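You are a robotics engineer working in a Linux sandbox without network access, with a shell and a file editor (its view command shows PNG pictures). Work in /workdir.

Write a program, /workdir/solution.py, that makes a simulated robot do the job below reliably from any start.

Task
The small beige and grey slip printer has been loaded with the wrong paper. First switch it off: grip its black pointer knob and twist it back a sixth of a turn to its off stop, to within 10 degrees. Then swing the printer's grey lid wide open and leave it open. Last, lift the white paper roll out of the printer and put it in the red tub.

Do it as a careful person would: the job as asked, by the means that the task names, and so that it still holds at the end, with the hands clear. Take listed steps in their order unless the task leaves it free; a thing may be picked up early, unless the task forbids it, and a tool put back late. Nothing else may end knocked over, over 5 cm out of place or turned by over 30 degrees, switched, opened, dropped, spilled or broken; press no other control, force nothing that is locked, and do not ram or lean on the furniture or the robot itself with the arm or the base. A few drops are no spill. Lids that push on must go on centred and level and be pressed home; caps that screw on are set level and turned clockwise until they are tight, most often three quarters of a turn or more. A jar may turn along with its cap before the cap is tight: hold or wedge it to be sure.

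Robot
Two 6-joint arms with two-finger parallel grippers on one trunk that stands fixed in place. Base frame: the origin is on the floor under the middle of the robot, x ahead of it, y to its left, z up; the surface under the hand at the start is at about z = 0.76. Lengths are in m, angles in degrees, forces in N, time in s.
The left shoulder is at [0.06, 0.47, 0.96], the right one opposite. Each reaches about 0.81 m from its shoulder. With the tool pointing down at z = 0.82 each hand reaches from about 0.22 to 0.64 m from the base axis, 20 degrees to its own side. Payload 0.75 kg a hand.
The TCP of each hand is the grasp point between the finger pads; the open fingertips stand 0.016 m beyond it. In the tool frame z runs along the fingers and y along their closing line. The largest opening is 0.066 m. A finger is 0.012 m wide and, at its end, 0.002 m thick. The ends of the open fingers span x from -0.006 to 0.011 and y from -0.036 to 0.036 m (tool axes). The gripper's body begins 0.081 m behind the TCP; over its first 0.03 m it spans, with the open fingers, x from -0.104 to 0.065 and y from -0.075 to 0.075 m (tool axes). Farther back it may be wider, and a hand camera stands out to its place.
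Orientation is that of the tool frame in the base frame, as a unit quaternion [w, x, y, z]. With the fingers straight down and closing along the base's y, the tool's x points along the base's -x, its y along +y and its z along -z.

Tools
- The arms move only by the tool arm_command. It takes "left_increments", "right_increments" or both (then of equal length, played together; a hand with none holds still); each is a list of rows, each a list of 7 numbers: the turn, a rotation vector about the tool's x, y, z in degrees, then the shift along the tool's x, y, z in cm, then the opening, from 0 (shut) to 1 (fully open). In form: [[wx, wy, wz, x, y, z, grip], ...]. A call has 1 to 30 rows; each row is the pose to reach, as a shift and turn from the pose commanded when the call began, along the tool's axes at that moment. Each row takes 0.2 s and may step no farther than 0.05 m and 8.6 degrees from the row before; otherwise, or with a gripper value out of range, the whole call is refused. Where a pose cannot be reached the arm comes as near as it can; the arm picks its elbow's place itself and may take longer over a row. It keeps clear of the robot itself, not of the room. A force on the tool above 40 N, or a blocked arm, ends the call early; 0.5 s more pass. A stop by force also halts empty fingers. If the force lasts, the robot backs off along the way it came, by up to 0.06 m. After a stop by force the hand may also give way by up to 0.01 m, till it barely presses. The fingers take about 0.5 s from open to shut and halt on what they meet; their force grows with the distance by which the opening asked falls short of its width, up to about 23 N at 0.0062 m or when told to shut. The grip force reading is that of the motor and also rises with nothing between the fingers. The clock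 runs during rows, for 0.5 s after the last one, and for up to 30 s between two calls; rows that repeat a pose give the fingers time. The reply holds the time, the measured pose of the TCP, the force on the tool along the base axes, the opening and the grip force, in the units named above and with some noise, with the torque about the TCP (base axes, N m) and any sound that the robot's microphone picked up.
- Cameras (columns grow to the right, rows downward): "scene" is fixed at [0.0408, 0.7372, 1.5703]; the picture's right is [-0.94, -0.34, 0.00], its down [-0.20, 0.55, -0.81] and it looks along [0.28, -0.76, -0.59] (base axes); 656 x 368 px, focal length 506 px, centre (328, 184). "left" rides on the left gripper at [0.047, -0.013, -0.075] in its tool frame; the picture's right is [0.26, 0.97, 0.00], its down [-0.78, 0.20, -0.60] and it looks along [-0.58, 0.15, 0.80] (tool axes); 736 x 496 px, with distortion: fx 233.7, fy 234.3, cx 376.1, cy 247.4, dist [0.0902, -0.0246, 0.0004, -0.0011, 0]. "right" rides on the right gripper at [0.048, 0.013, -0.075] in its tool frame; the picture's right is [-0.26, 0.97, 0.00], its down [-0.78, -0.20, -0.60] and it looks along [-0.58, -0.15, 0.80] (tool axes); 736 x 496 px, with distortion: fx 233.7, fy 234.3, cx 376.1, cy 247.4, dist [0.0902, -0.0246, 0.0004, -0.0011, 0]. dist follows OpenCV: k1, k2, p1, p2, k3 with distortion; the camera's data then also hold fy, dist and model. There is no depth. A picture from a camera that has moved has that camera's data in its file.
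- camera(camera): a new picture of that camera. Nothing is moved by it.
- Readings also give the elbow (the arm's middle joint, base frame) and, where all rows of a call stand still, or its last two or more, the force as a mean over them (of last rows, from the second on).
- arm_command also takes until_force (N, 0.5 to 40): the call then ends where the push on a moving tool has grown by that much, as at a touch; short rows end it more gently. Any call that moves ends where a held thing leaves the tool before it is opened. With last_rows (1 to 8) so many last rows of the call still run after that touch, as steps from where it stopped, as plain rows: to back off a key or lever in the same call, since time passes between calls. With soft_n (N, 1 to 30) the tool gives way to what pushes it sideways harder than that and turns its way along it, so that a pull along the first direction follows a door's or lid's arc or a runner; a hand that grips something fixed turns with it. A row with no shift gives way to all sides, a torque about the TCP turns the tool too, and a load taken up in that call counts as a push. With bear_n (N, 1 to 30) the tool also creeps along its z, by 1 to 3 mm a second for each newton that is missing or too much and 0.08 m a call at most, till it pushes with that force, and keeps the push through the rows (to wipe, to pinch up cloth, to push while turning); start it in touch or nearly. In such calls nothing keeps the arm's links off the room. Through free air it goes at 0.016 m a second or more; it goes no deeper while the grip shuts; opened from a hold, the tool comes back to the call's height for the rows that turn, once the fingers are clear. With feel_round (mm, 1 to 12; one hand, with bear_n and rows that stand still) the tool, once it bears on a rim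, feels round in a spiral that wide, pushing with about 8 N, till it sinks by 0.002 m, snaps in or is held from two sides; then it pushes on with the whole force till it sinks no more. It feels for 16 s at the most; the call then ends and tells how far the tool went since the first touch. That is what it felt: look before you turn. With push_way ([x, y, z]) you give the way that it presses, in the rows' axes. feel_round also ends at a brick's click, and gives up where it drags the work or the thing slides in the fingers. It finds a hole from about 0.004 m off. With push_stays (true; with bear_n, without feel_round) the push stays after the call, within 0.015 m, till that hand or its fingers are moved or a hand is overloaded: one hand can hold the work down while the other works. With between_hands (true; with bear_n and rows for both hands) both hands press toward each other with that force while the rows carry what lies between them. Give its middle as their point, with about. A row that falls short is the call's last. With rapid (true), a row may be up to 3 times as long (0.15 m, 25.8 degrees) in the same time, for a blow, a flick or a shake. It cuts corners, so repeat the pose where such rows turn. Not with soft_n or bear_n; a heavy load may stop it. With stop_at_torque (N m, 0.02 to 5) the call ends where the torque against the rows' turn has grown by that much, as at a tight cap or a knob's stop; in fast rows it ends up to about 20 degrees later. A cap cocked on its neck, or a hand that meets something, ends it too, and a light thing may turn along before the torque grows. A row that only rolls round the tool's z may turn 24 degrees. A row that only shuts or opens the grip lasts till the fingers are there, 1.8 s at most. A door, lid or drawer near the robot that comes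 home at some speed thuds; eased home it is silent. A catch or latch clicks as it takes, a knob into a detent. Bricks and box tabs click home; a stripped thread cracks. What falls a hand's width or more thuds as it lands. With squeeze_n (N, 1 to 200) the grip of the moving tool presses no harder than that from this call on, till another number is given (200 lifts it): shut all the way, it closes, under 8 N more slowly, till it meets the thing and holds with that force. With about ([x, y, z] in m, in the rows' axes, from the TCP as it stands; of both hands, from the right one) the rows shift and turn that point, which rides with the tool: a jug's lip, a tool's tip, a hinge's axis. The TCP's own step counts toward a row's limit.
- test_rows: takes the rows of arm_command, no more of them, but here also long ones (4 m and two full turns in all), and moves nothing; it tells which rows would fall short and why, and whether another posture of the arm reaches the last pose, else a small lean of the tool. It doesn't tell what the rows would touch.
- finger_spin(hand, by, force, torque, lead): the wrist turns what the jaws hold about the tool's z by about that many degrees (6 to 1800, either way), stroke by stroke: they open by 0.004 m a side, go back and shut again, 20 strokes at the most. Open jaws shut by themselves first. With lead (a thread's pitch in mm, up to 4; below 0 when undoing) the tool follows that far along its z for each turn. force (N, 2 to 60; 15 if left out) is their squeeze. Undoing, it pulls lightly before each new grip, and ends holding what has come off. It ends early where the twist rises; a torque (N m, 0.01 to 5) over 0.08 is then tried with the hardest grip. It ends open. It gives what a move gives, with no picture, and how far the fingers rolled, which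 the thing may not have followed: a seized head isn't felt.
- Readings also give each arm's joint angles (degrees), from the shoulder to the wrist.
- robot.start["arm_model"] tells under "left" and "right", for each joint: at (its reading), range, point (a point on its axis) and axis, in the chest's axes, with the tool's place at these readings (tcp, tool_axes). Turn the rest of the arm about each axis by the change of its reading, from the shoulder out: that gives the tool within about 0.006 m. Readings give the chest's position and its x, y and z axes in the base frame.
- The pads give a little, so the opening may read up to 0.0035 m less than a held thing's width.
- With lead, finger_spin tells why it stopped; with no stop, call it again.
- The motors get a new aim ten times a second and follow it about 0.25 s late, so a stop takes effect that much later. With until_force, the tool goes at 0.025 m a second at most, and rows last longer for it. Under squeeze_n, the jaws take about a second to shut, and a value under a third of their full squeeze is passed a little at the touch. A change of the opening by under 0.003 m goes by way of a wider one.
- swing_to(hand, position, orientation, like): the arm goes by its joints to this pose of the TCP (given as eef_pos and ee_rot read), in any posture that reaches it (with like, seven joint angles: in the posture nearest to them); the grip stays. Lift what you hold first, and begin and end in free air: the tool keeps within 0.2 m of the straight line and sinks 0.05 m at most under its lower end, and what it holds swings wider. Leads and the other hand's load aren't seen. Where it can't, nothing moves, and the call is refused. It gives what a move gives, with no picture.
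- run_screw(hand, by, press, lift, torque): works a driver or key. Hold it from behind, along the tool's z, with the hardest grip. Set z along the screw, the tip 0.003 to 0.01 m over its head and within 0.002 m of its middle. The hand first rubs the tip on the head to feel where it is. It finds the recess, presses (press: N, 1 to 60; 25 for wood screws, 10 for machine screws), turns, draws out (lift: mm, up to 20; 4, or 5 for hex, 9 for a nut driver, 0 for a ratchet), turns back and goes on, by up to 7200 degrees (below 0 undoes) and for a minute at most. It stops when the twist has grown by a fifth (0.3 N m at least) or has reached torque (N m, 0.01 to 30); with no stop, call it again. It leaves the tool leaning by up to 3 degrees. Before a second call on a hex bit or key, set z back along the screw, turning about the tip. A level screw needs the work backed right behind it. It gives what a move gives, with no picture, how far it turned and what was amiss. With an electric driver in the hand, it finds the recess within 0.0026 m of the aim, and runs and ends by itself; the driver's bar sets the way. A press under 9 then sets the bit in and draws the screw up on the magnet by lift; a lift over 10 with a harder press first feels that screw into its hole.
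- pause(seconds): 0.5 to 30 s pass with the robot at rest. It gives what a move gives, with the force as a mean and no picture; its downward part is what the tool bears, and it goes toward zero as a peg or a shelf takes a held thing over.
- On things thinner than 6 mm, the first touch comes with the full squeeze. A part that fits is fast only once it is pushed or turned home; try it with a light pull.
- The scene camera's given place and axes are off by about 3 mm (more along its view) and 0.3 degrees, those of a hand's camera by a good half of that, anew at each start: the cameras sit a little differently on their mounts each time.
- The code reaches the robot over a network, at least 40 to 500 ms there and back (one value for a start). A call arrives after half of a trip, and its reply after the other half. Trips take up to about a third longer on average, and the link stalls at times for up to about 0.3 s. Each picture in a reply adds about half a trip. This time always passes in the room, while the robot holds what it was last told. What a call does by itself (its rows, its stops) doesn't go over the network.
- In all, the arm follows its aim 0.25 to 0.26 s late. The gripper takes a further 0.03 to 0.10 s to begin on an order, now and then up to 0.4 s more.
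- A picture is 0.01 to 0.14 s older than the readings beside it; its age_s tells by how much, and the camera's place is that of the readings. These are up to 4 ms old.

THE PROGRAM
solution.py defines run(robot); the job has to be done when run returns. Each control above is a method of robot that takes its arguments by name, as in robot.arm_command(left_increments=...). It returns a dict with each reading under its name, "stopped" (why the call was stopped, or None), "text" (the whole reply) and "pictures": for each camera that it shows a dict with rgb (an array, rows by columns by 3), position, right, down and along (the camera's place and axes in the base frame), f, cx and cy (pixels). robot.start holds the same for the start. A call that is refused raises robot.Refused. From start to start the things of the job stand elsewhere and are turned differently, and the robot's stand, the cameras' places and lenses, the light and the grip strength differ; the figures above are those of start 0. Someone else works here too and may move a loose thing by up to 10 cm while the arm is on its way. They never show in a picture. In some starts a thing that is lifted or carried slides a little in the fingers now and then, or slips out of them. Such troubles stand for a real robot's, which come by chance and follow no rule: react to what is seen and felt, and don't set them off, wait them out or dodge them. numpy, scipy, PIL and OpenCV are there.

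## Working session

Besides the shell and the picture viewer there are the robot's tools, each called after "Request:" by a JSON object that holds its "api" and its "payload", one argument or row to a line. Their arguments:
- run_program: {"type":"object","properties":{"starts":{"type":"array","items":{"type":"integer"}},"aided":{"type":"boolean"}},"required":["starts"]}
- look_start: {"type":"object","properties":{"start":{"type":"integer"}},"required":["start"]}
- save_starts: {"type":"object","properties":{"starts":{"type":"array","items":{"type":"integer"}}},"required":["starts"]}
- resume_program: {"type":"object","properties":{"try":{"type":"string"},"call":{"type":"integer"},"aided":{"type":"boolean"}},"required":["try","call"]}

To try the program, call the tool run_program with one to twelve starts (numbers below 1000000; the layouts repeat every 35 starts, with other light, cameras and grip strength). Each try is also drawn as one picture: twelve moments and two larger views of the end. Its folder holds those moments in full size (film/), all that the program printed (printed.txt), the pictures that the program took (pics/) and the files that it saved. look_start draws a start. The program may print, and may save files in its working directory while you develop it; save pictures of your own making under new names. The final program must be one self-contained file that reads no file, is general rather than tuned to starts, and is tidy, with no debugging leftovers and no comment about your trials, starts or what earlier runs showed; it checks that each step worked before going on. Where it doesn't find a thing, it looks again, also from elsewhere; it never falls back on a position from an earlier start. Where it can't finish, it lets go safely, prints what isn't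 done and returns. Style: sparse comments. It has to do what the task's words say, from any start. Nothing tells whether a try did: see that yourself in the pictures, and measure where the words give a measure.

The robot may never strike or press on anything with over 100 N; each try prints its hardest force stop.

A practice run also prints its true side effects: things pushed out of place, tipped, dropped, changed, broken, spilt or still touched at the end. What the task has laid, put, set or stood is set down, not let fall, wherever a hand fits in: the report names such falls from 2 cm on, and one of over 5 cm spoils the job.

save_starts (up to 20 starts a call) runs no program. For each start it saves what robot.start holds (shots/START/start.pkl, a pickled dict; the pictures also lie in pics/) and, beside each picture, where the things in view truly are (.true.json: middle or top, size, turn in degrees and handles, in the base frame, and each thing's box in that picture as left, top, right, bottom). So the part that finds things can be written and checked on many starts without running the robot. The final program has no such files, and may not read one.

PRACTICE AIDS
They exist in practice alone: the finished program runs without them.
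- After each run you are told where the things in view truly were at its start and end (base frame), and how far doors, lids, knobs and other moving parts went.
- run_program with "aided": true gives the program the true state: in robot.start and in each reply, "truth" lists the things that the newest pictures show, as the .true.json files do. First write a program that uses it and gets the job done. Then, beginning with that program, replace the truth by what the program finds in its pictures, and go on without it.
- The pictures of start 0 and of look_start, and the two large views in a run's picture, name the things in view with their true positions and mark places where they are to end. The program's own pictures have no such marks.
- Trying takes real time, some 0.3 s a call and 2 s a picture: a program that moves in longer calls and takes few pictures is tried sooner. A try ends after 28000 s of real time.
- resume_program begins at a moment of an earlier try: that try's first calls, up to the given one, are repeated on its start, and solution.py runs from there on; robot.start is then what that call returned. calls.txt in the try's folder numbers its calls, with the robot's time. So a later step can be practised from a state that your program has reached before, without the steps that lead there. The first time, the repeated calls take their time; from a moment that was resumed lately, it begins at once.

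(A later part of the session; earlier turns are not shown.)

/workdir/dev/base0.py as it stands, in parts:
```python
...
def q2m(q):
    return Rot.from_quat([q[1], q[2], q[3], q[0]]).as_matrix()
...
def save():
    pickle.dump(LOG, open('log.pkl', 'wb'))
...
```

```bash
cd /workdir; ls runs/004_start4 runs/004_start4/*/; cat runs/004_start4/printed.txt | cut -c1-700 | head -40; cat runs/004_start4/calls.txt | cut -c1-200
```

```text
runs/004_start4:
calls.txt
film
film.png
log.pkl
pics
printed.txt
solution.py

runs/004_start4/film/:
00_0s.png
01_6s.png
02_6s.png
03_12s.png
04_17s.png
05_17s.png
06_25s.png
07_25s.png
08_31s.png
09_31s.png
10_31s.png
11_35s.png

runs/004_start4/pics/:
000_left.json
000_left.png
000_right.json
000_right.png
000_scene.json
000_scene.png
004_right.json
004_right.png
006_right.json
006_right.png
008_right.json
008_right.png
011_right.json
011_right.png
013_right.json
013_right.png
016_right.json
016_right.png
019_right.json
019_right.png
021_right.json
021_right.png
024_right.json
024_right.png
025_scene.json
025_scene.png
027_right.json
027_right.png
029_right.json
029_right.png
[{'name': 'printer power switch', 'centre': [0.35, -0.07, 0.851], 'handles': [[0.35, -0.07, 0.858]], 'moves': 'turns', 'axis': [0.0, 0.0, -1.0], 'pivot': [0.35, -0.07, 0.842], 'now': 60.0, 'shut_open': [0.0, 60.0]}, {'name': 'printer lid', 'centre': [0.446, -0.1, 0.845], 'handles': [[0.4, -0.1, 0.86]], 'moves': 'turns', 'axis': [0.0, 1.0, 0.0], 'pivot': [0.49, -0.1, 0.82], 'now': -0.0, 'shut_open': [0.0, 100.0]}, {'name': 'paper roll', 'centre': [0.43, -0.1, 0.806], 'size': [0.058, 0.068, 0.068], 'yaw': -90.0, 'tilt': 9, 'foot_top_z': [0.767, 0.844]}, {'name': 'rejects tub', 'top': [0.29, -0.317, 0.763], 'size': [0.097, 0.122], 'yaw': -72.0}, {'name': 'dust flap',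 'centre': [0.485, -0.568, 0
left t 2.8 cmd [0.28 0.35 1.15] err mm [ 2.3 -1.4 -3.7] deg [-0.7  0.3 -0.1] F [11.  -6.1  8.5] T [-0.13, -0.29, 0.05] gap 0.0659 0.1 q [28.3, -17.4, 0.0, 91.5, 0.5, 106.6, 28.2] None []
time_s: 2.8
left_eef_pos: [0.2823, 0.3486, 1.1463]
left_ee_rot: [-0.007, 0.002, 1.0, -0.001]
left_force: [11.0, -6.1, 8.5]
left_torque: [-0.13, -0.29, 0.05]
left_finger_gap: 0.0659
left_finger_force: 0.1
left_joint angles: [28.3, -17.4, 0.0, 91.5, 0.5, 106.6, 28.2]
left_elbow: [0.0333, 0.4845, 1.2647]
right_eef_pos: [0.3596, -0.3448, 1.1131]
right_ee_rot: [-0.004, -0.001, 1.0, -0.003]
right_force: [-2.0, -2.2, -2.4]
right_torque: [0.12, -0.27, 0.05]
right_finger_gap: 0.0658
right_finger_force: 0.0
right_joint angles: [22.7, -5.5, 0.0, 86.2, -0.1, 99.9, 22.6]
right_elbow: [0.087, -0.4559, 1.2645]
left joints allow a turn about the tool's z of: [200.0, -140.0]
chest position: [0.0, 0.0, 0.9599]
chest axes: [[1.0, 0.0, 0.0], [0.0, 1.0, 0.0], [0.0, 0.0, 1.0]]
dict_keys(['stopped', 'text', 'time_s', 'left_eef_pos', 'left_ee_rot', 'left_force', 'left_torque', 'left_finger_gap', 'left_finger_force', 'left_joint angles', 'left_elbow', 'right_eef_pos', 'right_ee_rot', 'right_force', 'right_torque', 'right_finger_gap', 'right_finger_force', 'right_joint angles', 'right_elbow', "left joints allow a turn about the tool's z of", 'chest position', 'chest axes', 'truth', 'pictures'])
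right t 5.8 cmd [ 0.35 -0.1   0.98] err mm [-0.9 -1.   0.1] deg [-0.5 -0.1  0. ] F [-10.3 -13.4  -4. ] T [0.07, 0.05, -0.01] gap 0.0658 0.1 q [52.0, 22.9, 0.0, 73.5, -0.2, 83.9, 52.0] None []
right t 7.7 cmd [ 0.33 -0.1   0.92] err mm [2.9 0.4 5.6] deg [ 0.  -0.5 -0. ] F [2.8 1.6 5.5] T [-0.28, 0.28, 0.02] gap 0.0658 0.0 q [53.8, 23.1, 0.0, 83.9, -0.3, 72.9, 53.8] None []
right t 9.4 cmd [ 0.35 -0.07  0.9 ] err mm [ 0.3 -2.5  0.7] deg [-0.3 -0.2  0. ] F [ -9.6 -14.3  -1.4] T [0.21, -0.07, 0.02] gap 0.0658 0.0 q [54.0, 31.0, 0.0, 75.7, -0.3, 73.5, 54.0] None []
right t 12.4 cmd [ 0.35 -0.07  0.9 ] err mm [ 0.8 -1.   0.7] deg [-0.2 -0.4  0.2] F [-0.6 -1.2  3.5] T [-0.23, 0.34, 0.03] gap 0.0658 0.1 q [54.1, 31.2, 0.0, 75.4, -0.4, 73.5, 114.1] None []
right t 17.3 cmd [ 0.35 -0.07  0.9 ] err mm [ 0.4 -0.7 -0.4] deg [-0.3 -0.2  0. ] F [-4.6 -5.4  1.1] T [-0.12, -0.03, -0.02] gap 0.0658 0.0 q [54.1, 31.3, 0.0, 75.3, -0.4, 73.5, -5.8] None []
right t 20.4 cmd [ 0.35 -0.07  0.9 ] err mm [ 1.  -0.8  0.2] deg [-0.4 -0.3 -0.1] F [-1.6 -2.4  2.7] T [-0.23, 0.27, -0.03] gap 0.0658 0.0 q [54.1, 31.4, 0.0, 75.1, -0.6, 73.8, -65.7] None []
right t 25.2 cmd [ 0.4   -0.1    0.905] err mm [-0.4 -1.8 -7. ] deg [-1.1  0.3  0.2] F [-4.1 -7.7 -4.2] T [0.34, -0.12, 0.12] gap 0.0658 0.0 q [53.8, 25.9, 0.0, 87.2, -19.5, 57.3, 62.6] None []
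right t 27.3 cmd [ 0.29 -0.1   0.88] err mm [ 1.1 -1.7 -9.6] deg [-1.7  0.2 -0.1] F [ 6.3 14.1 -3.5] T [-0.3, 0.09, -0.2] gap 0.0658 0.1 q [68.5, 19.4, 0.0, 105.5, -30.9, 51.4, 87.0] None []
right t 31.1 cmd [ 0.42 -0.2   0.88] err mm [-1.4 -0.6  1.4] deg [-0.1 -0.3  0.1] F [-12.6  -5.6  -0.2] T [0.03, -0.37, -0.04] gap 0.0658 0.1 q [31.4, 19.8, 0.0, 99.7, 15.7, 53.4, -67.4] None []
taken
dict_keys(['stopped', 'text', 'taken', 'truth', 'pictures'])
right t 33.2 cmd [ 0.42 -0.2   0.88] err mm [-1.1 -0.5  1.9] deg [-0.2  0.1  0.2] F [-12.3  -6.6   0.2] T [0.04, -0.37, -0.02] gap 0.0261 0.1 q [31.3, 20.0, 0.0, 99.2, 15.7, 54.1, -67.4] None []
right t 35.0 cmd [ 0.42 -0.2   0.88] err mm [-0.8 -0.2  2. ] deg [-0.1  0.   0.4] F [-3.8 -2.5  2.6] T [-0.24, 0.29, 0.08] gap 0.0002 24.6 q [31.3, 20.1, 0.0, 99.2, 15.8, 54.1, -67.7] None []
1 2.8 s arm_command
2 5.8 s arm_command
3 6.0 s camera
4 7.7 s arm_command
5 7.9 s camera
6 9.4 s arm_command
7 9.5 s camera
8 12.4 s arm_command
9 12.5 s camera
10 17.3 s arm_command
11 17.4 s camera
12 20.4 s arm_command
13 20.5 s camera
14 25.2 s arm_command
15 25.4 s camera
16 27.3 s arm_command
17 27.4 s camera
18 31.1 s arm_command
19 31.3 s camera
20 31.5 s camera
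21 33.2 s arm_command
22 33.3 s camera
23 35.0 s arm_command
24 35.2 s camera
```

View /workdir/runs/004_start4/film.png

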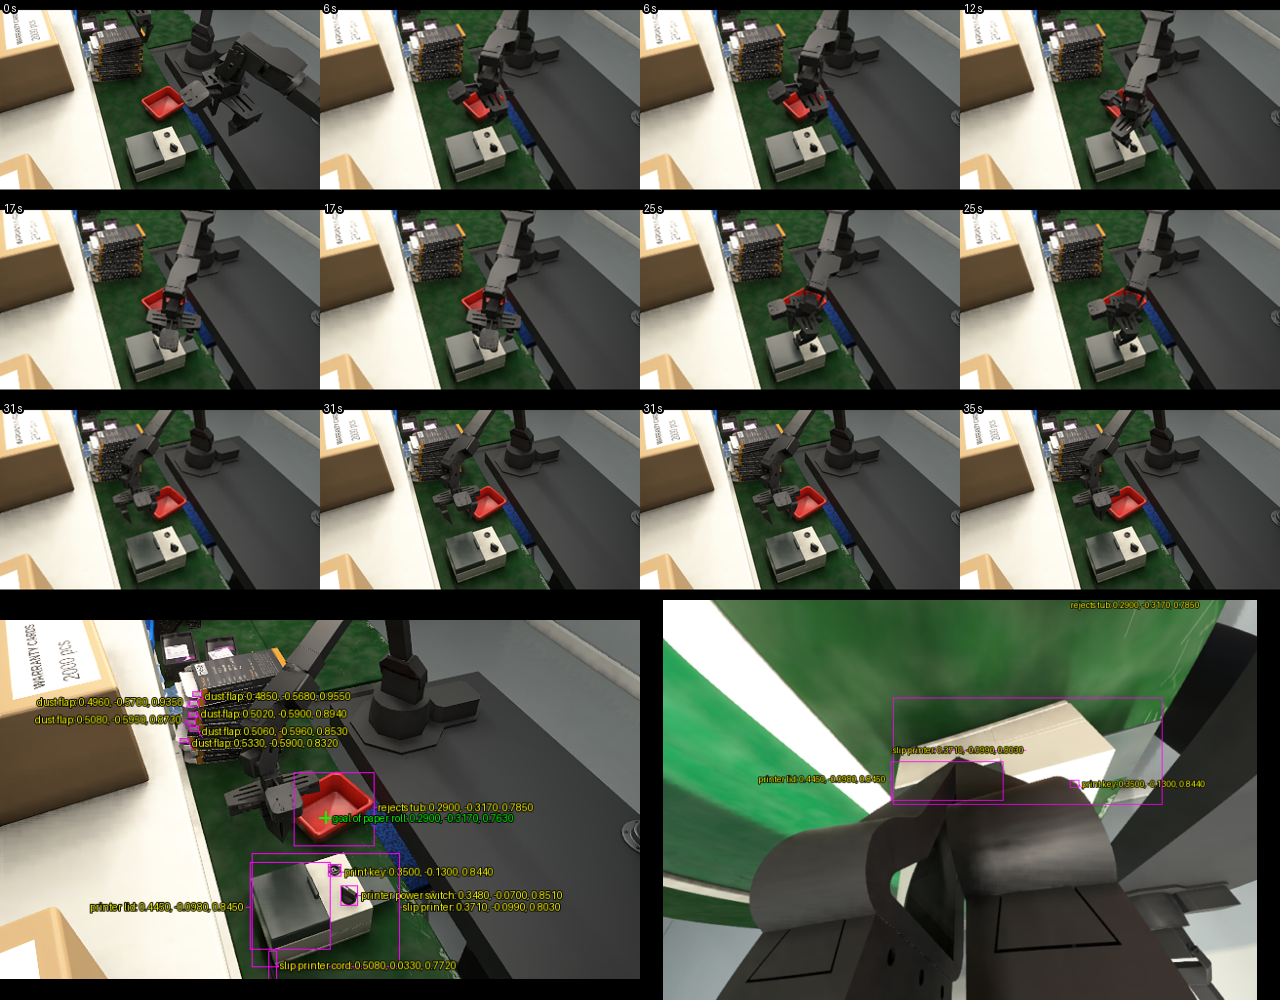

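```bash
cd /workdir; cat > dev/sheet.py <<'E'
import sys,glob
from PIL import Image,ImageDraw
def sheet(files,out,cols=3,w=None,labels=None):
    ims=[Image.open(f).convert('RGB') if isinstance(f,str) else Image.fromarray(f) for f in files]
    w=w or ims[0].width; h=max(int(i.height*w/i.width) for i in ims)
    W=Image.new('RGB',(w*cols,h*((len(ims)+cols-1)//cols)))
    for k,i in enumerate(ims):
        i=i.resize((w,int(i.height*w/i.width)),Image.LANCZOS)
        t=labels[k] if labels else (files[k][-34:] if isinstance(files[k],str) else str(k))
        d=ImageDraw.Draw(i); d.rectangle((0,0,6*len(t)+4,12),fill=(0,0,0)); d.text((2,0),t,fill=(255,255,0))
        W.paste(i,(w*(k%cols),h*(k//cols)))
    W.save(out)
if __name__=='__main__':
    sheet(sys.argv[4:],sys.argv[1],int(sys.argv[2]),int(sys.argv[3]))
E
cd runs/004_start4/pics; python3 ../../../dev/sheet.py /workdir/dev/v.png 3 660 004_right.png 006_right.png 008_right.png 011_right.png 013_right.png 016_right.png 019_right.png 021_right.png 024_right.png
cd ..; python3 -c "
import pickle
for r in pickle.load(open('log.pkl','rb')): print([t['centre'] for t in r['truth'] if t['name']=='printer lid'])"
```

```text
[[0.446, -0.1, 0.845]]
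[[0.446, -0.1, 0.845]]
[[0.446, -0.1, 0.845]]
[[0.446, -0.1, 0.845]]
[[0.446, -0.1, 0.845]]
[[0.446, -0.1, 0.845]]
[[0.446, -0.1, 0.845]]
[[0.445, -0.098, 0.845]]
[[0.445, -0.098, 0.845]]
[[0.445, -0.098, 0.845]]
[[0.445, -0.098, 0.845]]
[[0.445, -0.098, 0.845]]
```

View /workdir/dev/v.png

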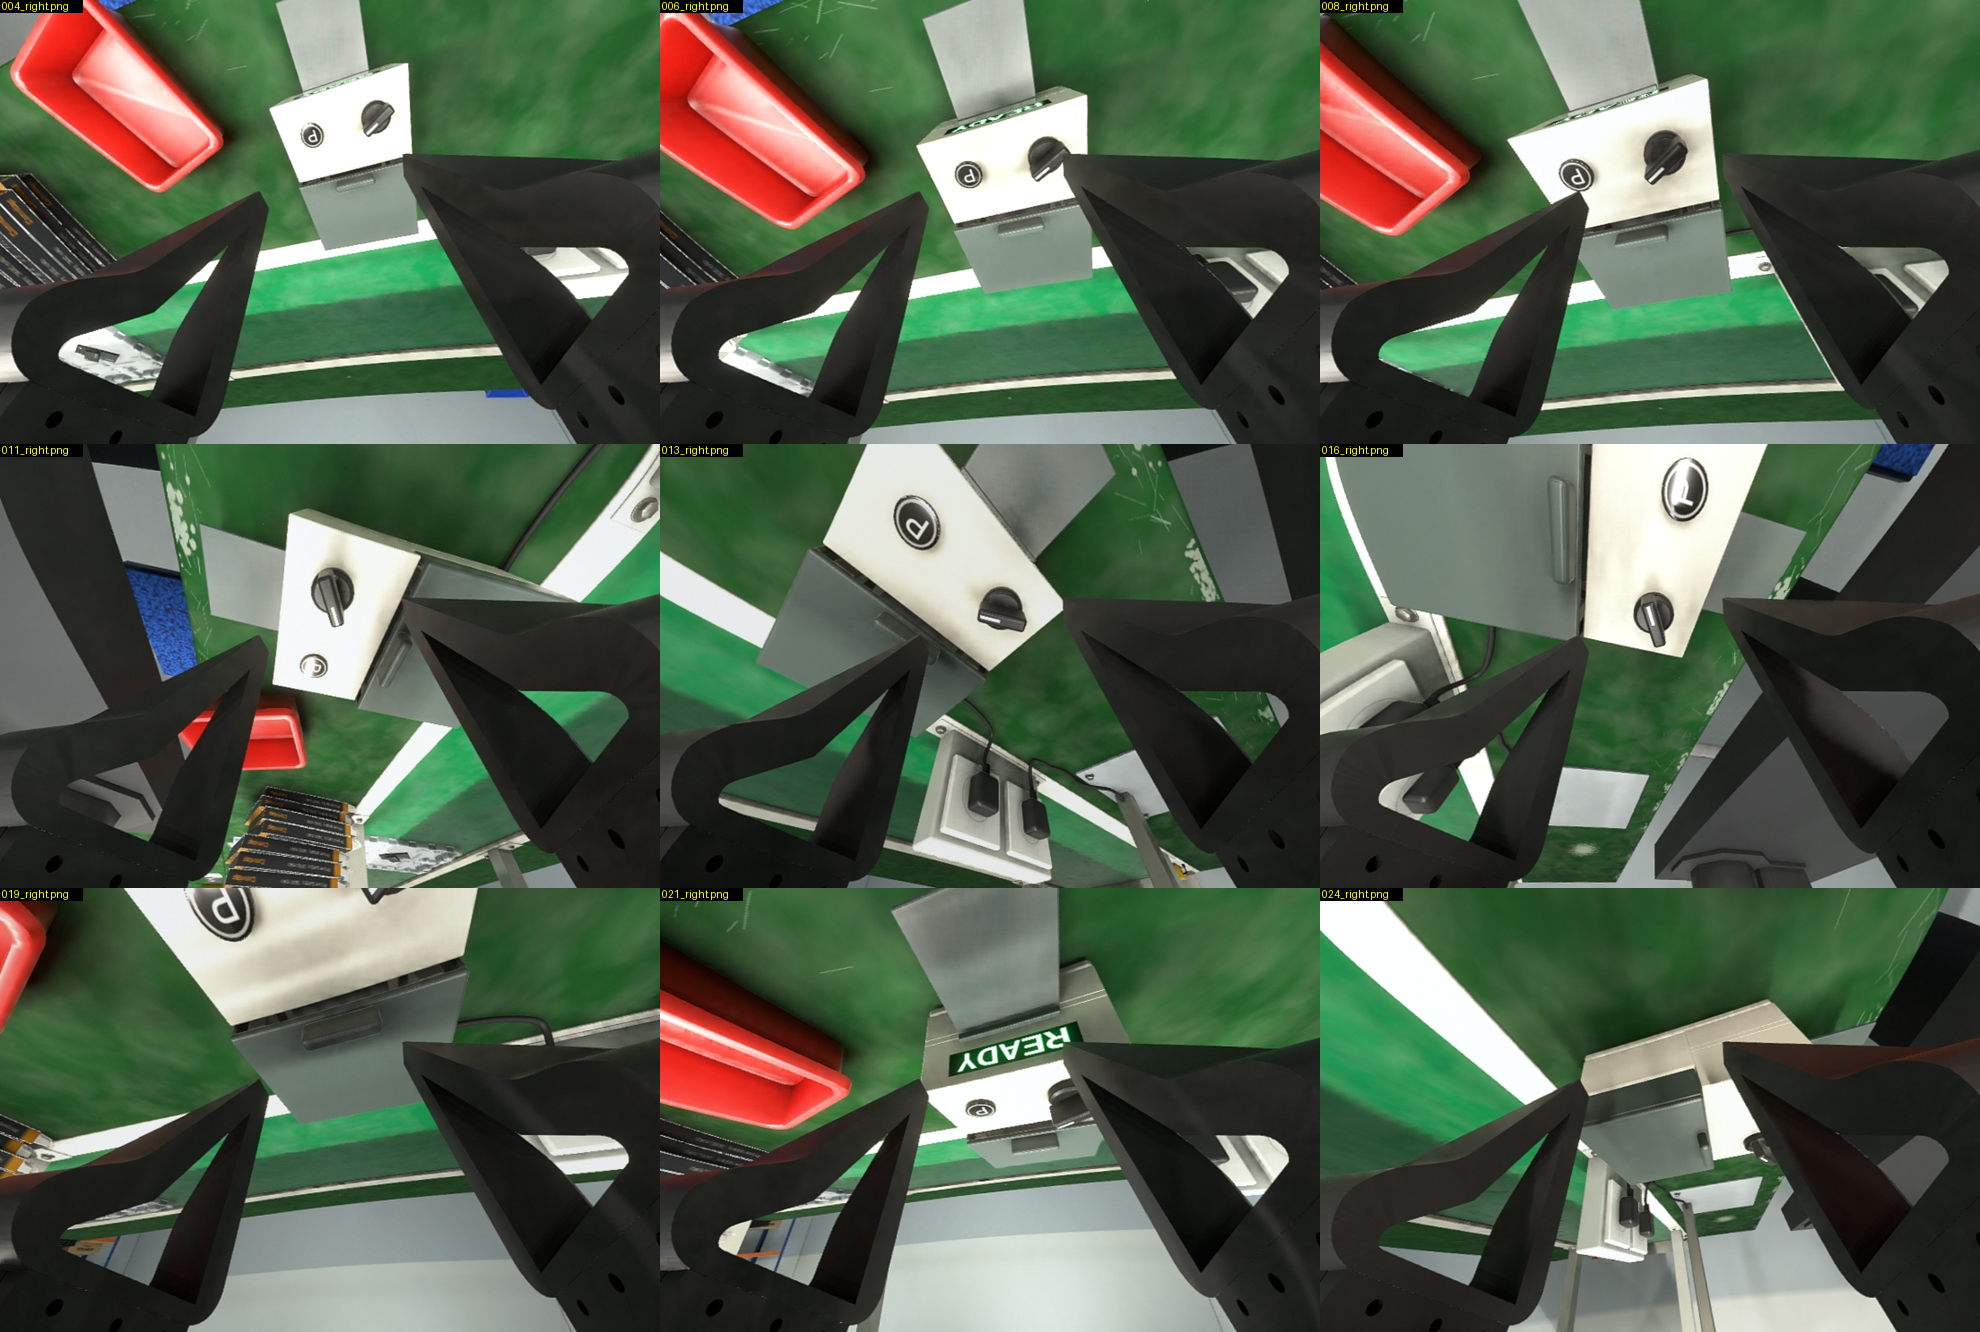

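```bash
cd /workdir; cat > dev/zoom.py <<'E'
import sys
from PIL import Image,ImageDraw
import numpy as np
def zoom(f,box,s,gamma=1.0,grid=20):
    im=Image.open(f).convert('RGB') if isinstance(f,str) else Image.fromarray(f)
    i=im.crop(box).resize(((box[2]-box[0])*s,(box[3]-box[1])*s),Image.BICUBIC)
    if gamma!=1: i=Image.fromarray((255*(np.array(i)/255.)**gamma).astype('uint8'))
    d=ImageDraw.Draw(i)
    for x in range(-(-box[0]//grid)*grid,box[2],grid):
        X=(x-box[0]+.5)*s; d.line((X,0,X,6),fill='yellow'); d.text((X+1,6),str(x),fill='yellow')
        for y in range(-(-box[1]//grid)*grid,box[3],grid):
            Y=(y-box[1]+.5)*s; d.ellipse((X-1,Y-1,X+1,Y+1),fill='magenta')
    for y in range(-(-box[1]//grid)*grid,box[3],grid):
        Y=(y-box[1]+.5)*s; d.line((0,Y,6,Y),fill='yellow'); d.text((8,Y-5),str(y),fill='yellow')
    return i
def tile(ims,out,cols=2):
    w=max(i.width for i in ims);h=max(i.height for i in ims)
    W=Image.new('RGB',(w*cols,h*((len(ims)+cols-1)//cols)))
    for k,i in enumerate(ims): W.paste(i,(w*(k%cols),h*(k//cols)))
    W.save(out)
E
cat > /tmp/a.py <<'E'
import sys; sys.path.insert(0,'dev')
from zoom import *
P='runs/004_start4/pics/'
tile([zoom(P+'008_right.png',(190,70,490,350),3),zoom(P+'013_right.png',(90,0,470,280),3),zoom(P+'016_right.png',(220,0,520,260),3),zoom(P+'019_right.png',(200,20,580,280),3,0.7)],'dev/v.png')
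E
python3 /tmp/a.py
```

```text
(no output)
```

View /workdir/dev/v.png

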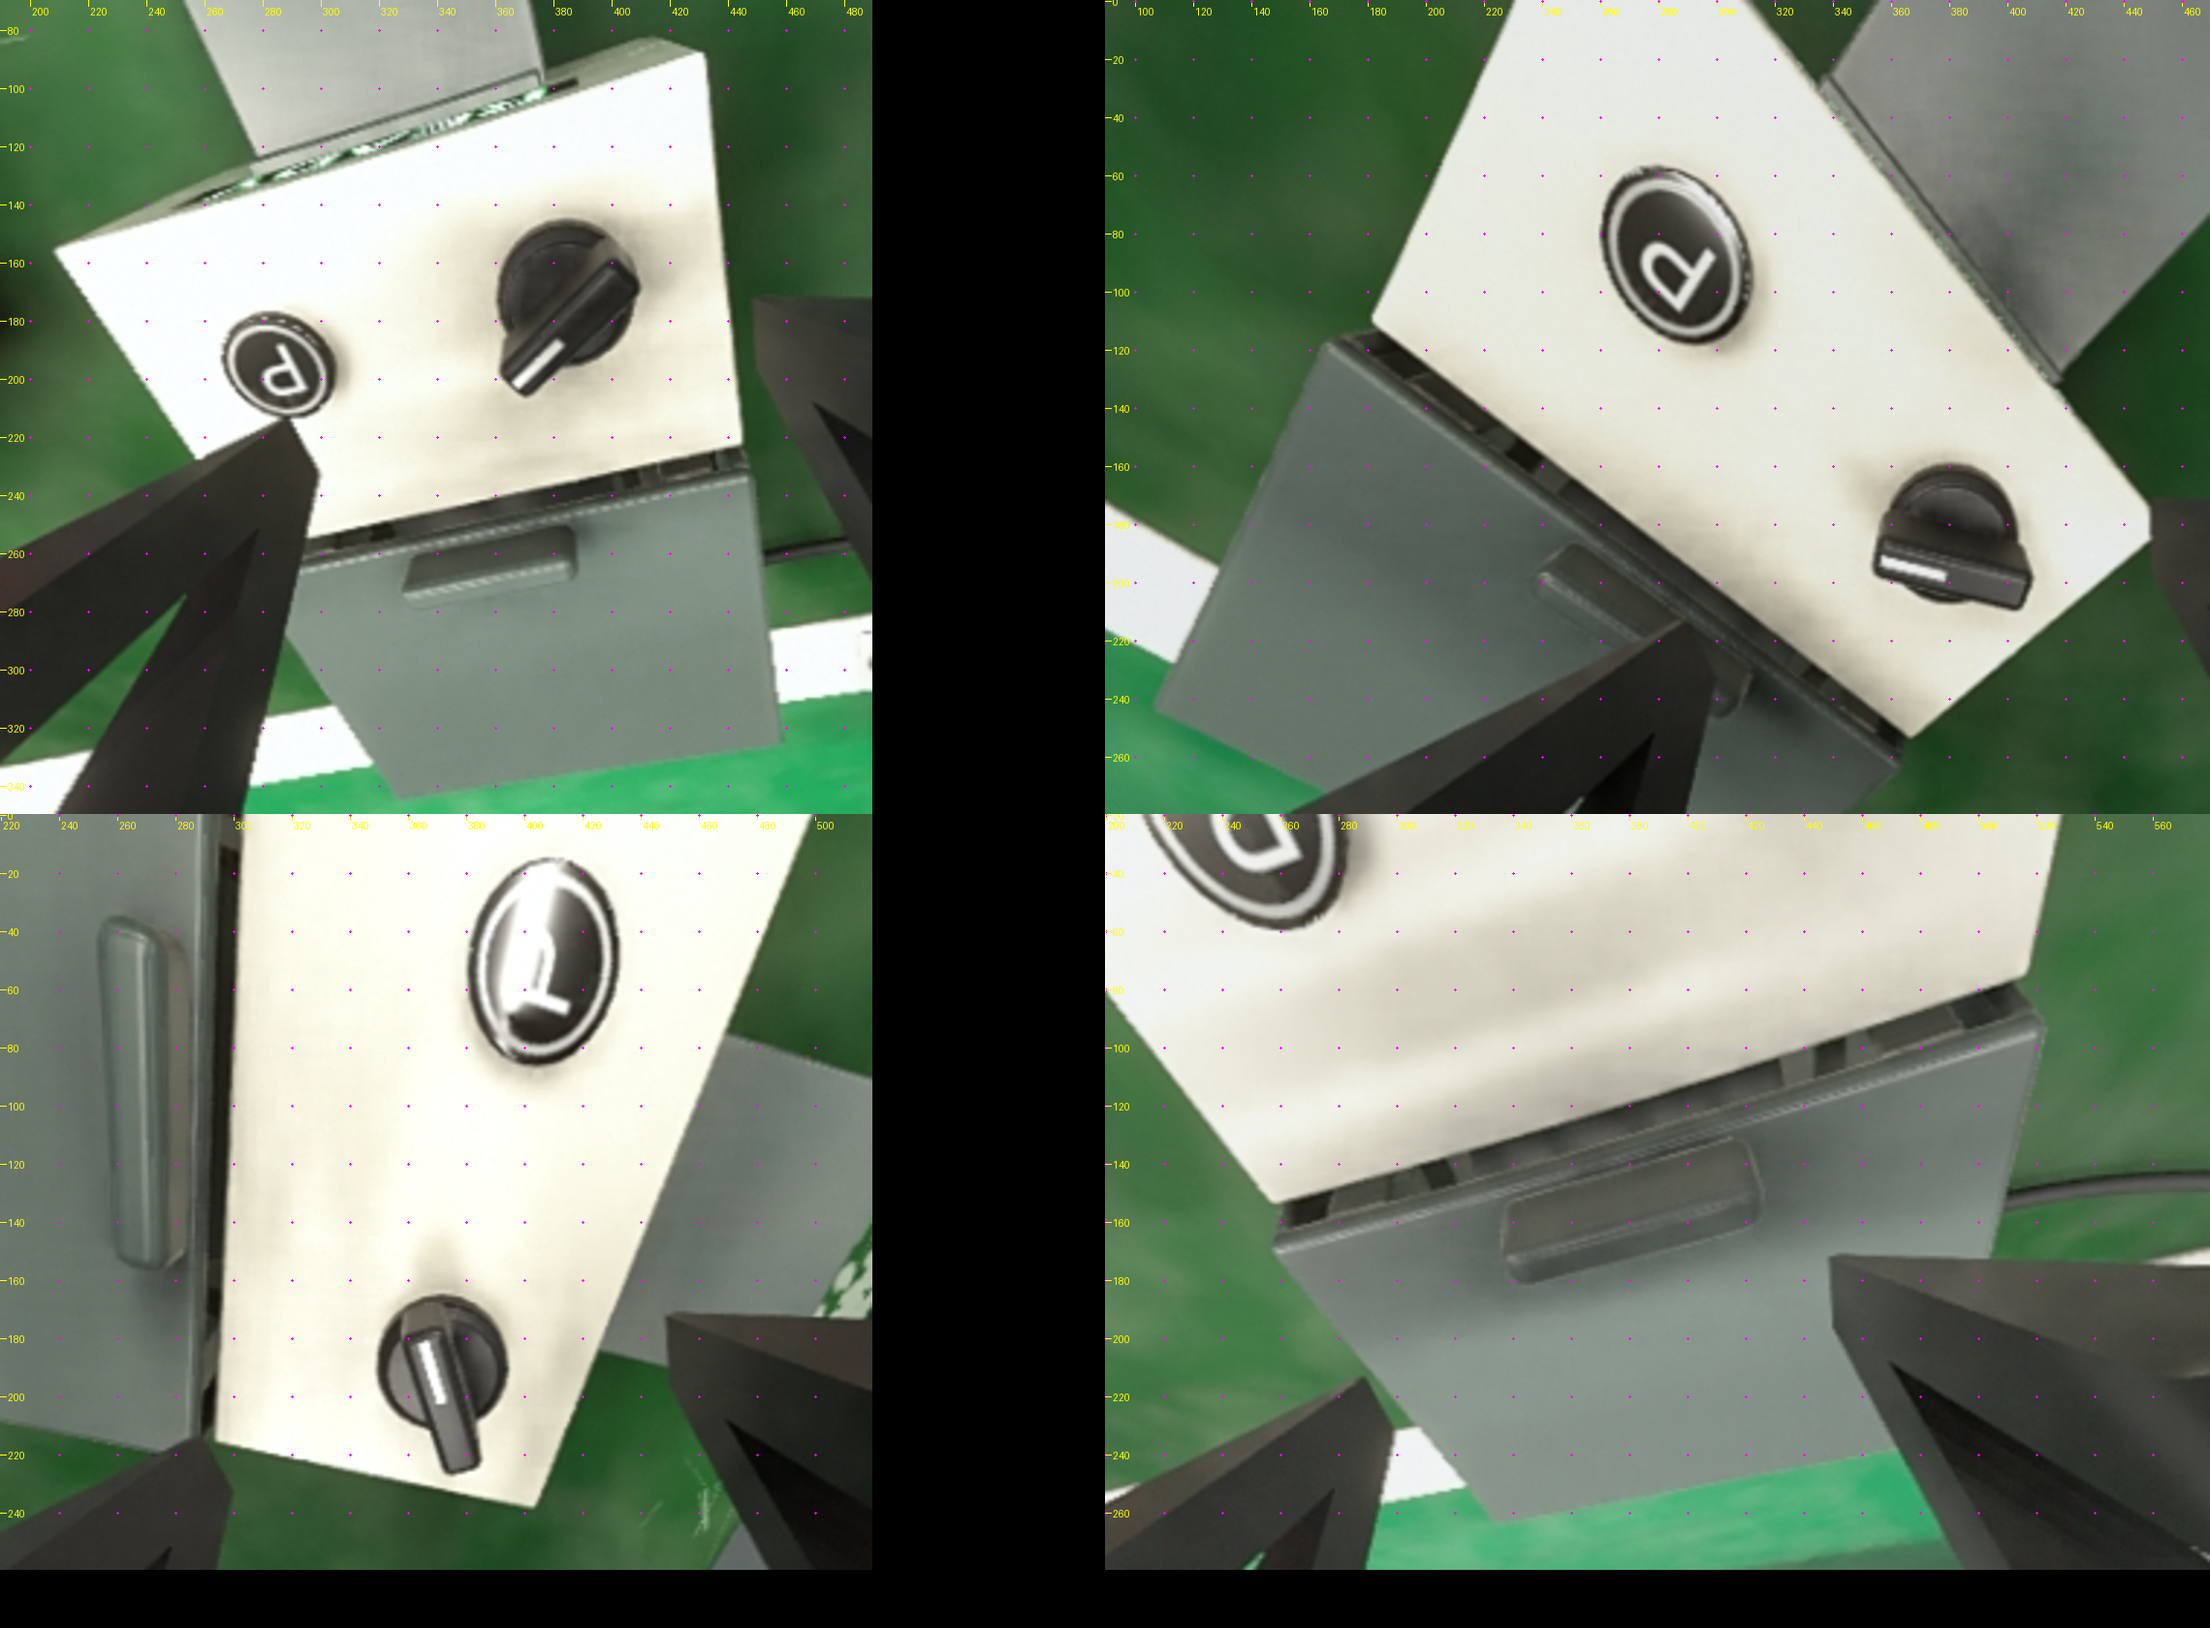

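```bash
cd /workdir; cat > dev/ba0.py <<'E'
import pickle,numpy as np,sys
sys.path.insert(0,'dev')
from scipy.optimize import least_squares
from scipy.spatial.transform import Rotation as Rot
from base0 import *
L=pickle.load(open('runs/004_start4/log.pkl','rb'))
O=np.array([.35,-.1,.842])
def proj(p,R,t,X):
    c=(X-t)@R; x,y=c[...,0]/c[...,2],c[...,1]/c[...,2]
    k1,k2,p1,p2,k3=p['dist']; r=x*x+y*y; g=1+k1*r+k2*r*r
    return np.stack([p['cx']+p['f']*(x*g+2*p1*x*y+p2*(r+2*x*x)),p['cy']+p['fy']*(y*g+p1*(r+2*y*y)+2*p2*x*y)],-1)
obs={2:((190,70),(0,0),dict(dFR=(55,256),dFL=(714,54),dBL=(752,450),lBL=(795,753),lBR=(403,811),lFL=(764,484),tR=(410,608),tL=(585,577),bF=(521,391),bB=(638,277),key=(284,370))),
4:((90,0),(1121,0),dict(dBR=(1391,325),dBL=(1938,749),lFR=(1341,349),lBR=(1170,718),lFL=(1926,780),bF=(1903,565),bB=(2057,601),key=(1701,262),tR=(1562,596))),
5:((220,0),(0,826),dict(dBL=(219,1462),dFL=(543,1530),tR=(126,940),tL=(141,1287),bF=(429,1350),bB=(471,1493),key=(551,982))),
6:((200,20),(1121,826),dict(dBR=(1291,1221),dBL=(2055,988),lFR=(1290,1271),lFL=(2075,1043),lBR=(1519,1546),tR=(1529,1289),tL=(1788,1220)))}
names=['x0','x1','lx0','lx1','lz','lw','tx','tz','tw','bz','bl','ba','kz']
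v0=[-.03,.04,.042,.14,.01,.06,.05,.025,.02,.02,.013,-1.05,.003]
def pts(v):
    d=dict(zip(names,v)); g=d.get; b=np.array([np.cos(g('ba')),np.sin(g('ba')),0])*g('bl')
    return dict(dFR=(g('x0'),-.06,0),dFL=(g('x0'),.06,0),dBL=(g('x1'),.06,0),dBR=(g('x1'),-.06,0),lBL=(g('lx1'),g('lw'),g('lz')),lBR=(g('lx1'),-g('lw'),g('lz')),lFL=(g('lx0'),g('lw'),g('lz')),lFR=(g('lx0'),-g('lw'),g('lz')),
      tR=(g('tx'),-g('tw'),g('tz')),tL=(g('tx'),g('tw'),g('tz')),bF=b+[0,.03,g('bz')],bB=-b+[0,.03,g('bz')],key=(0,-.03,g('kz')))
def res(z):
    P=pts(z[:len(names)]); out=[]
    for k,(i,(o,off,d)) in enumerate(obs.items()):
        p=L[i]['pictures']['right']; e=z[len(names)+6*k:][:6]
        D=Rot.from_rotvec(e[:3]).as_matrix(); tcp=L[i]['cmd'][0]
        R=D@np.stack([p['right'],p['down'],p['along']],1); t=D@(p['position']-tcp)+tcp+e[3:]-O
        for n,uv in d.items():
            out+=list(proj(p,R,t,np.array(P[n]))-(np.array(o)+(np.array(uv)-off)/2.95-.5))
    return out
s=least_squares(res,v0+[0]*24)
print({n:round(float(x),4) for n,x in zip(names,s.x)},np.std(s.fun))
e=s.x[len(names):].reshape(-1,6); print(np.degrees(e[:,:3]).round(2),(e[:,3:]*1000).round(1))
E
python3 dev/ba0.py
```

```text
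{'x0': -0.0293, 'x1': 0.0435, 'lx0': 0.0464, 'lx1': 0.141, 'lz': 0.0095, 'lw': 0.06, 'tx': 0.0501, 'tz': 0.0238, 'tw': 0.0191, 'bz': 0.0222, 'bl': 0.0136, 'ba': -1.0457, 'kz': 0.0027} 0.48714579268785263
[[-0.17  0.73 -0.28]
 [ 0.09  0.79 -0.33]
 [-0.83  0.8  -0.84]
 [-0.16  0.66 -0.65]] [[ 3.7 -3.   0.6]
 [ 0.5 -3.   0.4]
 [-1.3 -3.6 -0.4]
 [ 6.1 -4.1 -0.5]]
```

```bash
cd /workdir; cat > /tmp/a.py <<'E'
import sys; sys.path.insert(0,'dev')
from zoom import *
P='runs/004_start4/pics/'
A=np.stack([np.array(Image.open(P+f'{k:03d}_right.png').convert('RGB')) for k in (4,6,8,11,13,16,19,21,24)]).astype(float)
B=np.stack([np.array(Image.open(f'shots/{k}/pics/000_right.png').convert('RGB')) for k in range(35)]).astype(float)
tile([zoom(A.mean(0).astype('uint8'),(0,130,736,496),2,0.6,40),zoom(P+'027_right.png',(0,130,736,496),2,0.6,40),zoom(B.mean(0).astype('uint8'),(200,150,560,280),4,0.6,20)],'dev/v.png',1)
E
python3 /tmp/a.py
```

```text
(no output)
```

View /workdir/dev/v.png

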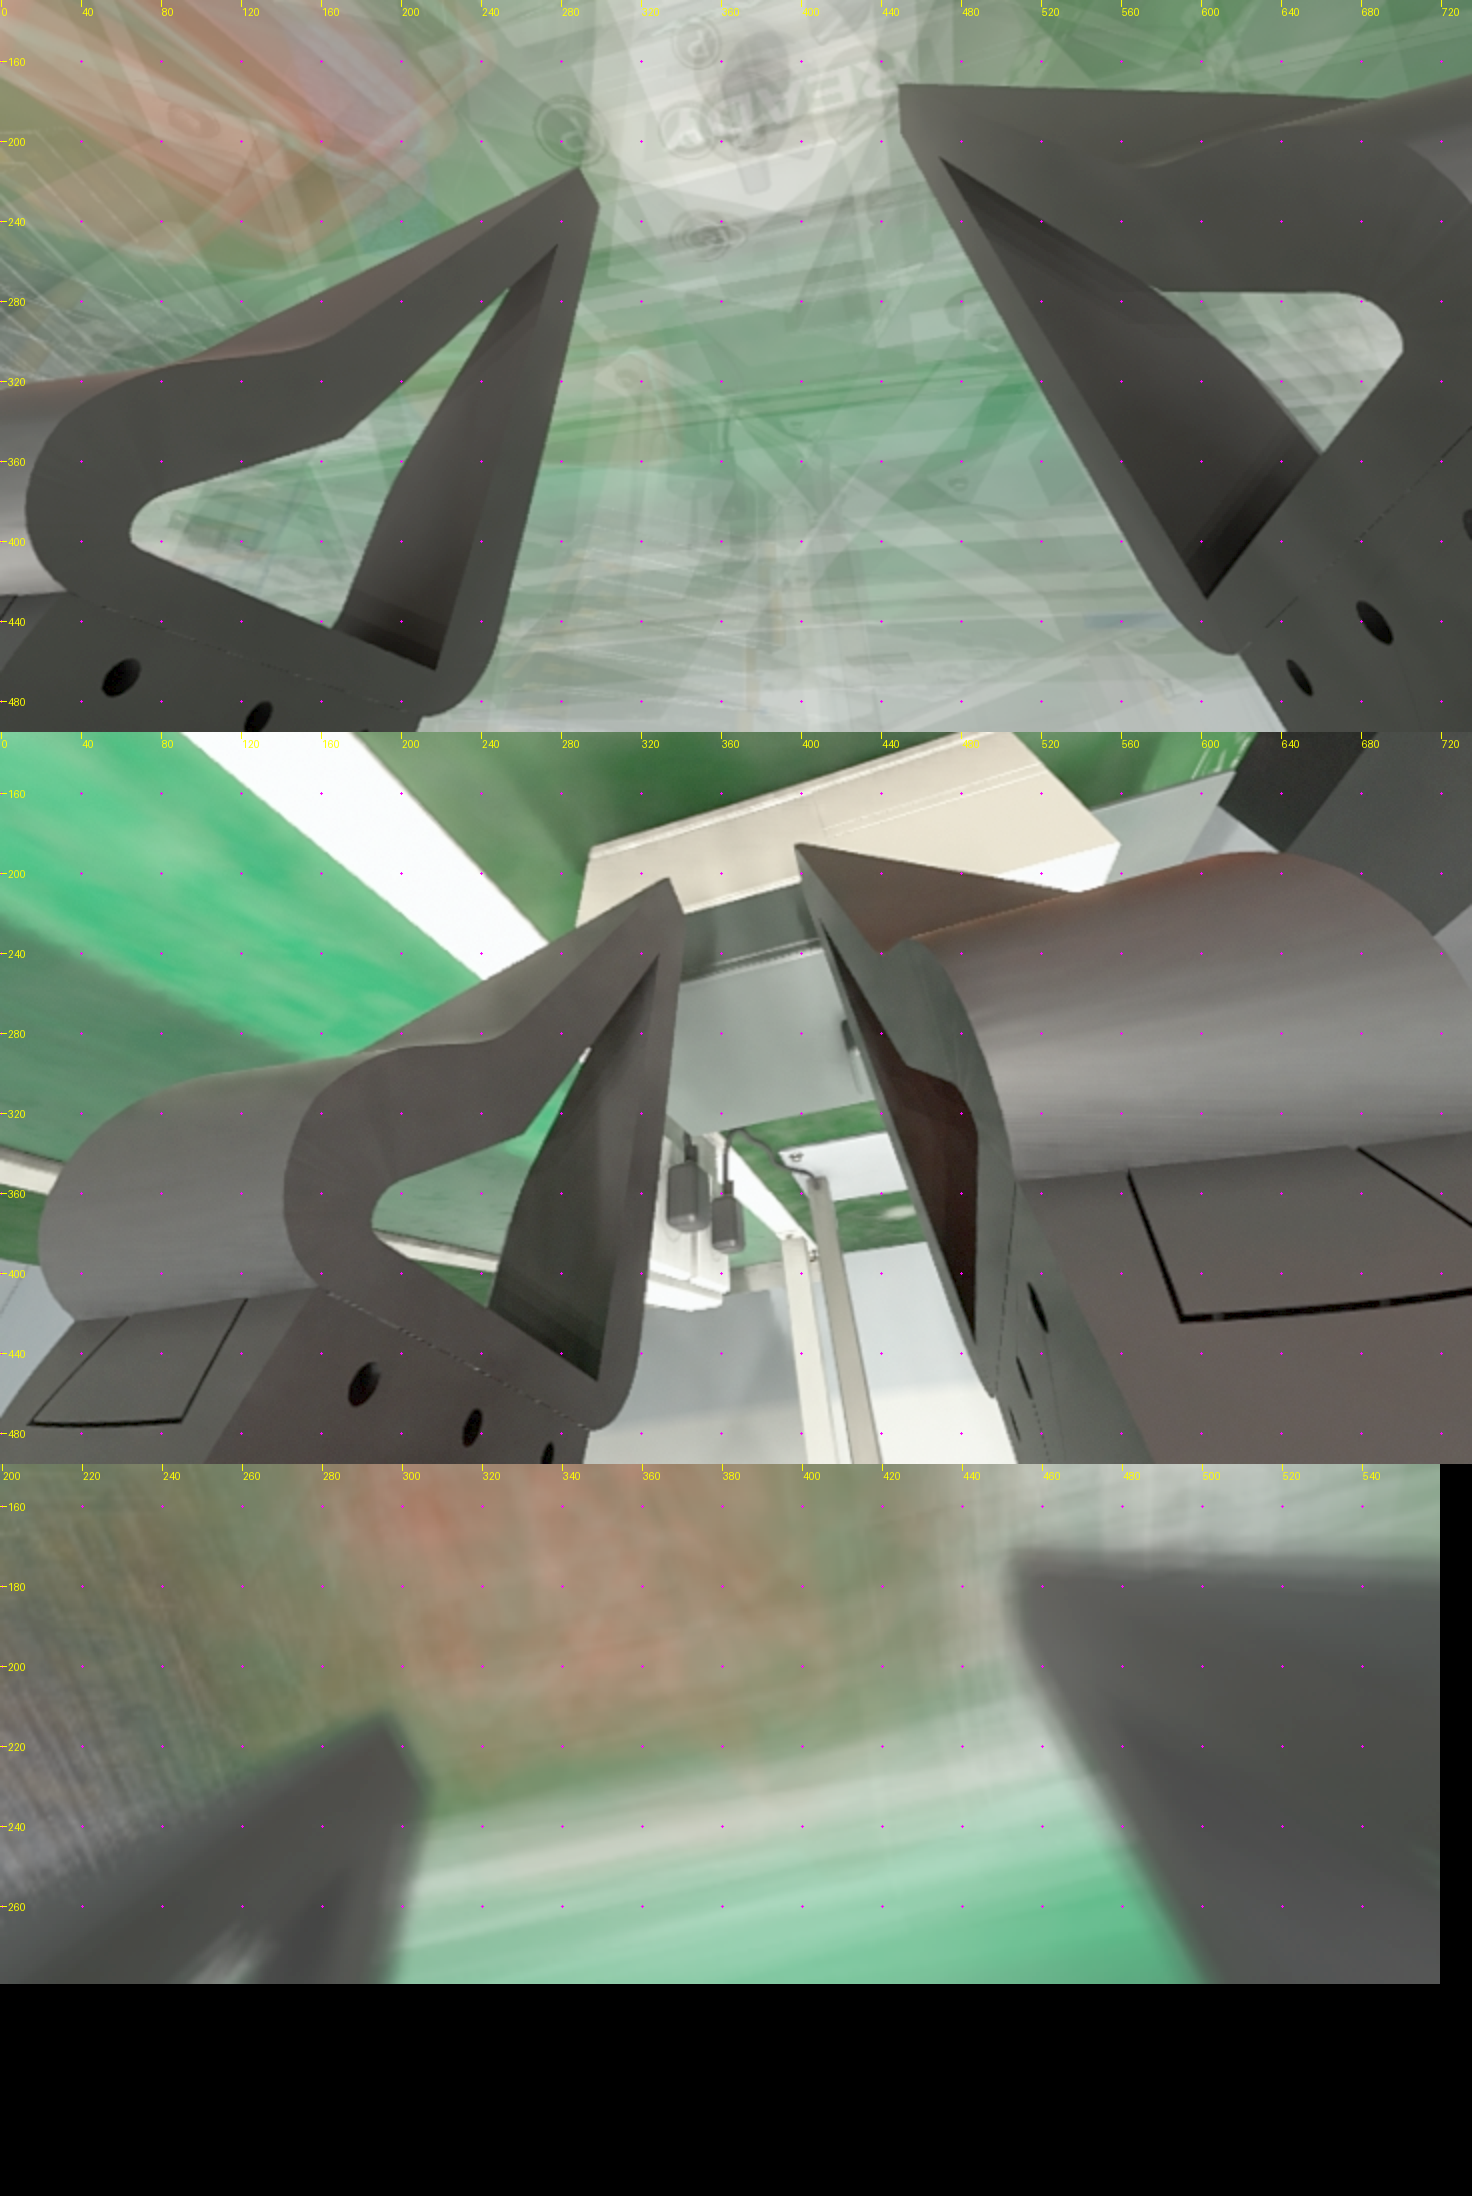

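```bash
cd /workdir; cat > /tmp/a.py <<'E'
import sys,pickle,cv2; sys.path.insert(0,'dev')
from base0 import *
np.set_printoptions(suppress=True,linewidth=200)
T=[];RR=[]
for i in range(35):
    s=pickle.load(open(f'shots/{i}/start.pkl','rb')); p=s['pictures']['right']
    R=np.array(s['arm_model']['right']['tool_axes']).T
    R=q2m(s['right_ee_rot'])
    t=R.T@(p['position']-s['right_eef_pos']); C=R.T@np.stack([p['right'],p['down'],p['along']],1)
    T.append(t);RR.append(C)
    if i<12: print(i,(t*1000).round(1),Rot.from_matrix(C).as_rotvec(degrees=True).round(2))
print(np.mean(T,0),np.std(T,0)); C=Rot.from_matrix(np.array(RR)).mean(); print(C.as_matrix(),C.as_rotvec(degrees=True))
C=RR[4];t=T[4]
K=np.array([[233.7,0,376.1],[0,234.3,247.4],[0,0,1]])
def ray(u,v):
    x=cv2.undistortPoints(np.array([[[u,v]]],float),K,p['dist'])[0,0]; return C@np.r_[x,1]
def tri(a,b,sg):
    A=np.zeros((3,3));B=np.zeros(3)
    for (X,Y),gap,oy in((a,.0658,0),(b,.0261,732)):
        d=ray(X/2-.5,130+(Y-oy)/2-.5); d/=np.linalg.norm(d); o=t-[0,sg*gap/2,0]
        M=np.eye(3)-np.outer(d,d);A+=M;B+=M@o
    return (np.linalg.solve(A,B)*1000).round(1)
print('L tip near',tri((580,167),(667,877),-1))
print('L tip far',tri((600,206),(684,916),-1))
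print('R tip near',tri((899,85),(796,843),1))
print('R tip far',tri((900,132),(801,885),1))
print('L hole low',tri((437,670),(598,1381),-1))
print('R hole low',tri((1207,600),(975,1345),1))
print('L hole top',tri((558,243),(659,952),-1))
print('R hole top',tri((939,155),(820,917),1))
print('L knee',tri((312,346),(492,1039),-1))
print('L base',tri((75,592),(318,1287),-1))
print('L base2',tri((423,716),(590,1429),-1))
print('R base2',tri((1238,654),(995,1397),1))
E
python3 /tmp/a.py
```

```text
0 [ 48.6  12.7 -73.4] [-25.67 -33.39 100.9 ]
1 [ 46.8  12.8 -73.9] [-25.7  -33.5  100.73]
2 [ 47.1  12.8 -74.2] [-25.57 -33.36 100.79]
3 [ 47.3  12.9 -74.5] [-25.67 -33.35 100.85]
4 [ 46.5  12.8 -74.4] [-25.63 -33.18 100.71]
5 [ 47.6  12.8 -74.2] [-25.54 -33.36 100.79]
6 [ 46.7  12.2 -74.3] [-25.8  -33.3  100.65]
7 [ 47.1  12.5 -74.5] [-25.57 -33.39 100.84]
8 [ 46.6  12.8 -74.2] [-25.53 -33.45 100.92]
9 [ 46.4  12.5 -74.7] [-25.56 -33.35 100.77]
10 [ 46.8  12.1 -74.1] [-25.56 -33.33 100.77]
11 [ 46.6  12.1 -73.9] [-25.79 -33.42 100.81]
[ 0.04715324  0.01259722 -0.07429052] [0.00042979 0.0003076  0.00025715]
[[-0.25644854 -0.77561917 -0.57675736]
 [ 0.96655789 -0.20575395 -0.15307242]
 [ 0.00005579 -0.59672457  0.80244612]] [-25.67417401 -33.38020808 100.81987931]
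L tip near [ 8.9 -2.7 16.5]
L tip far [ 0.1 -1.8 14.2]
R tip near [ 9.9 -1.1 15.1]
R tip far [ 1.3 -1.8 13.5]
L hole low [-16.3  -8.4 -57.5]
R hole low [-15.3   5.9 -57.5]
L hole top [ 4.  -3.  -4.2]
R hole top [ 3.9  0.5 -3.7]
L knee [ 20.1  -8.  -40.2]
L base [ 19.1 -10.3 -60.7]
L base2 [-17.5  -8.9 -61. ]
R base2 [-17.    6.4 -60.8]
```

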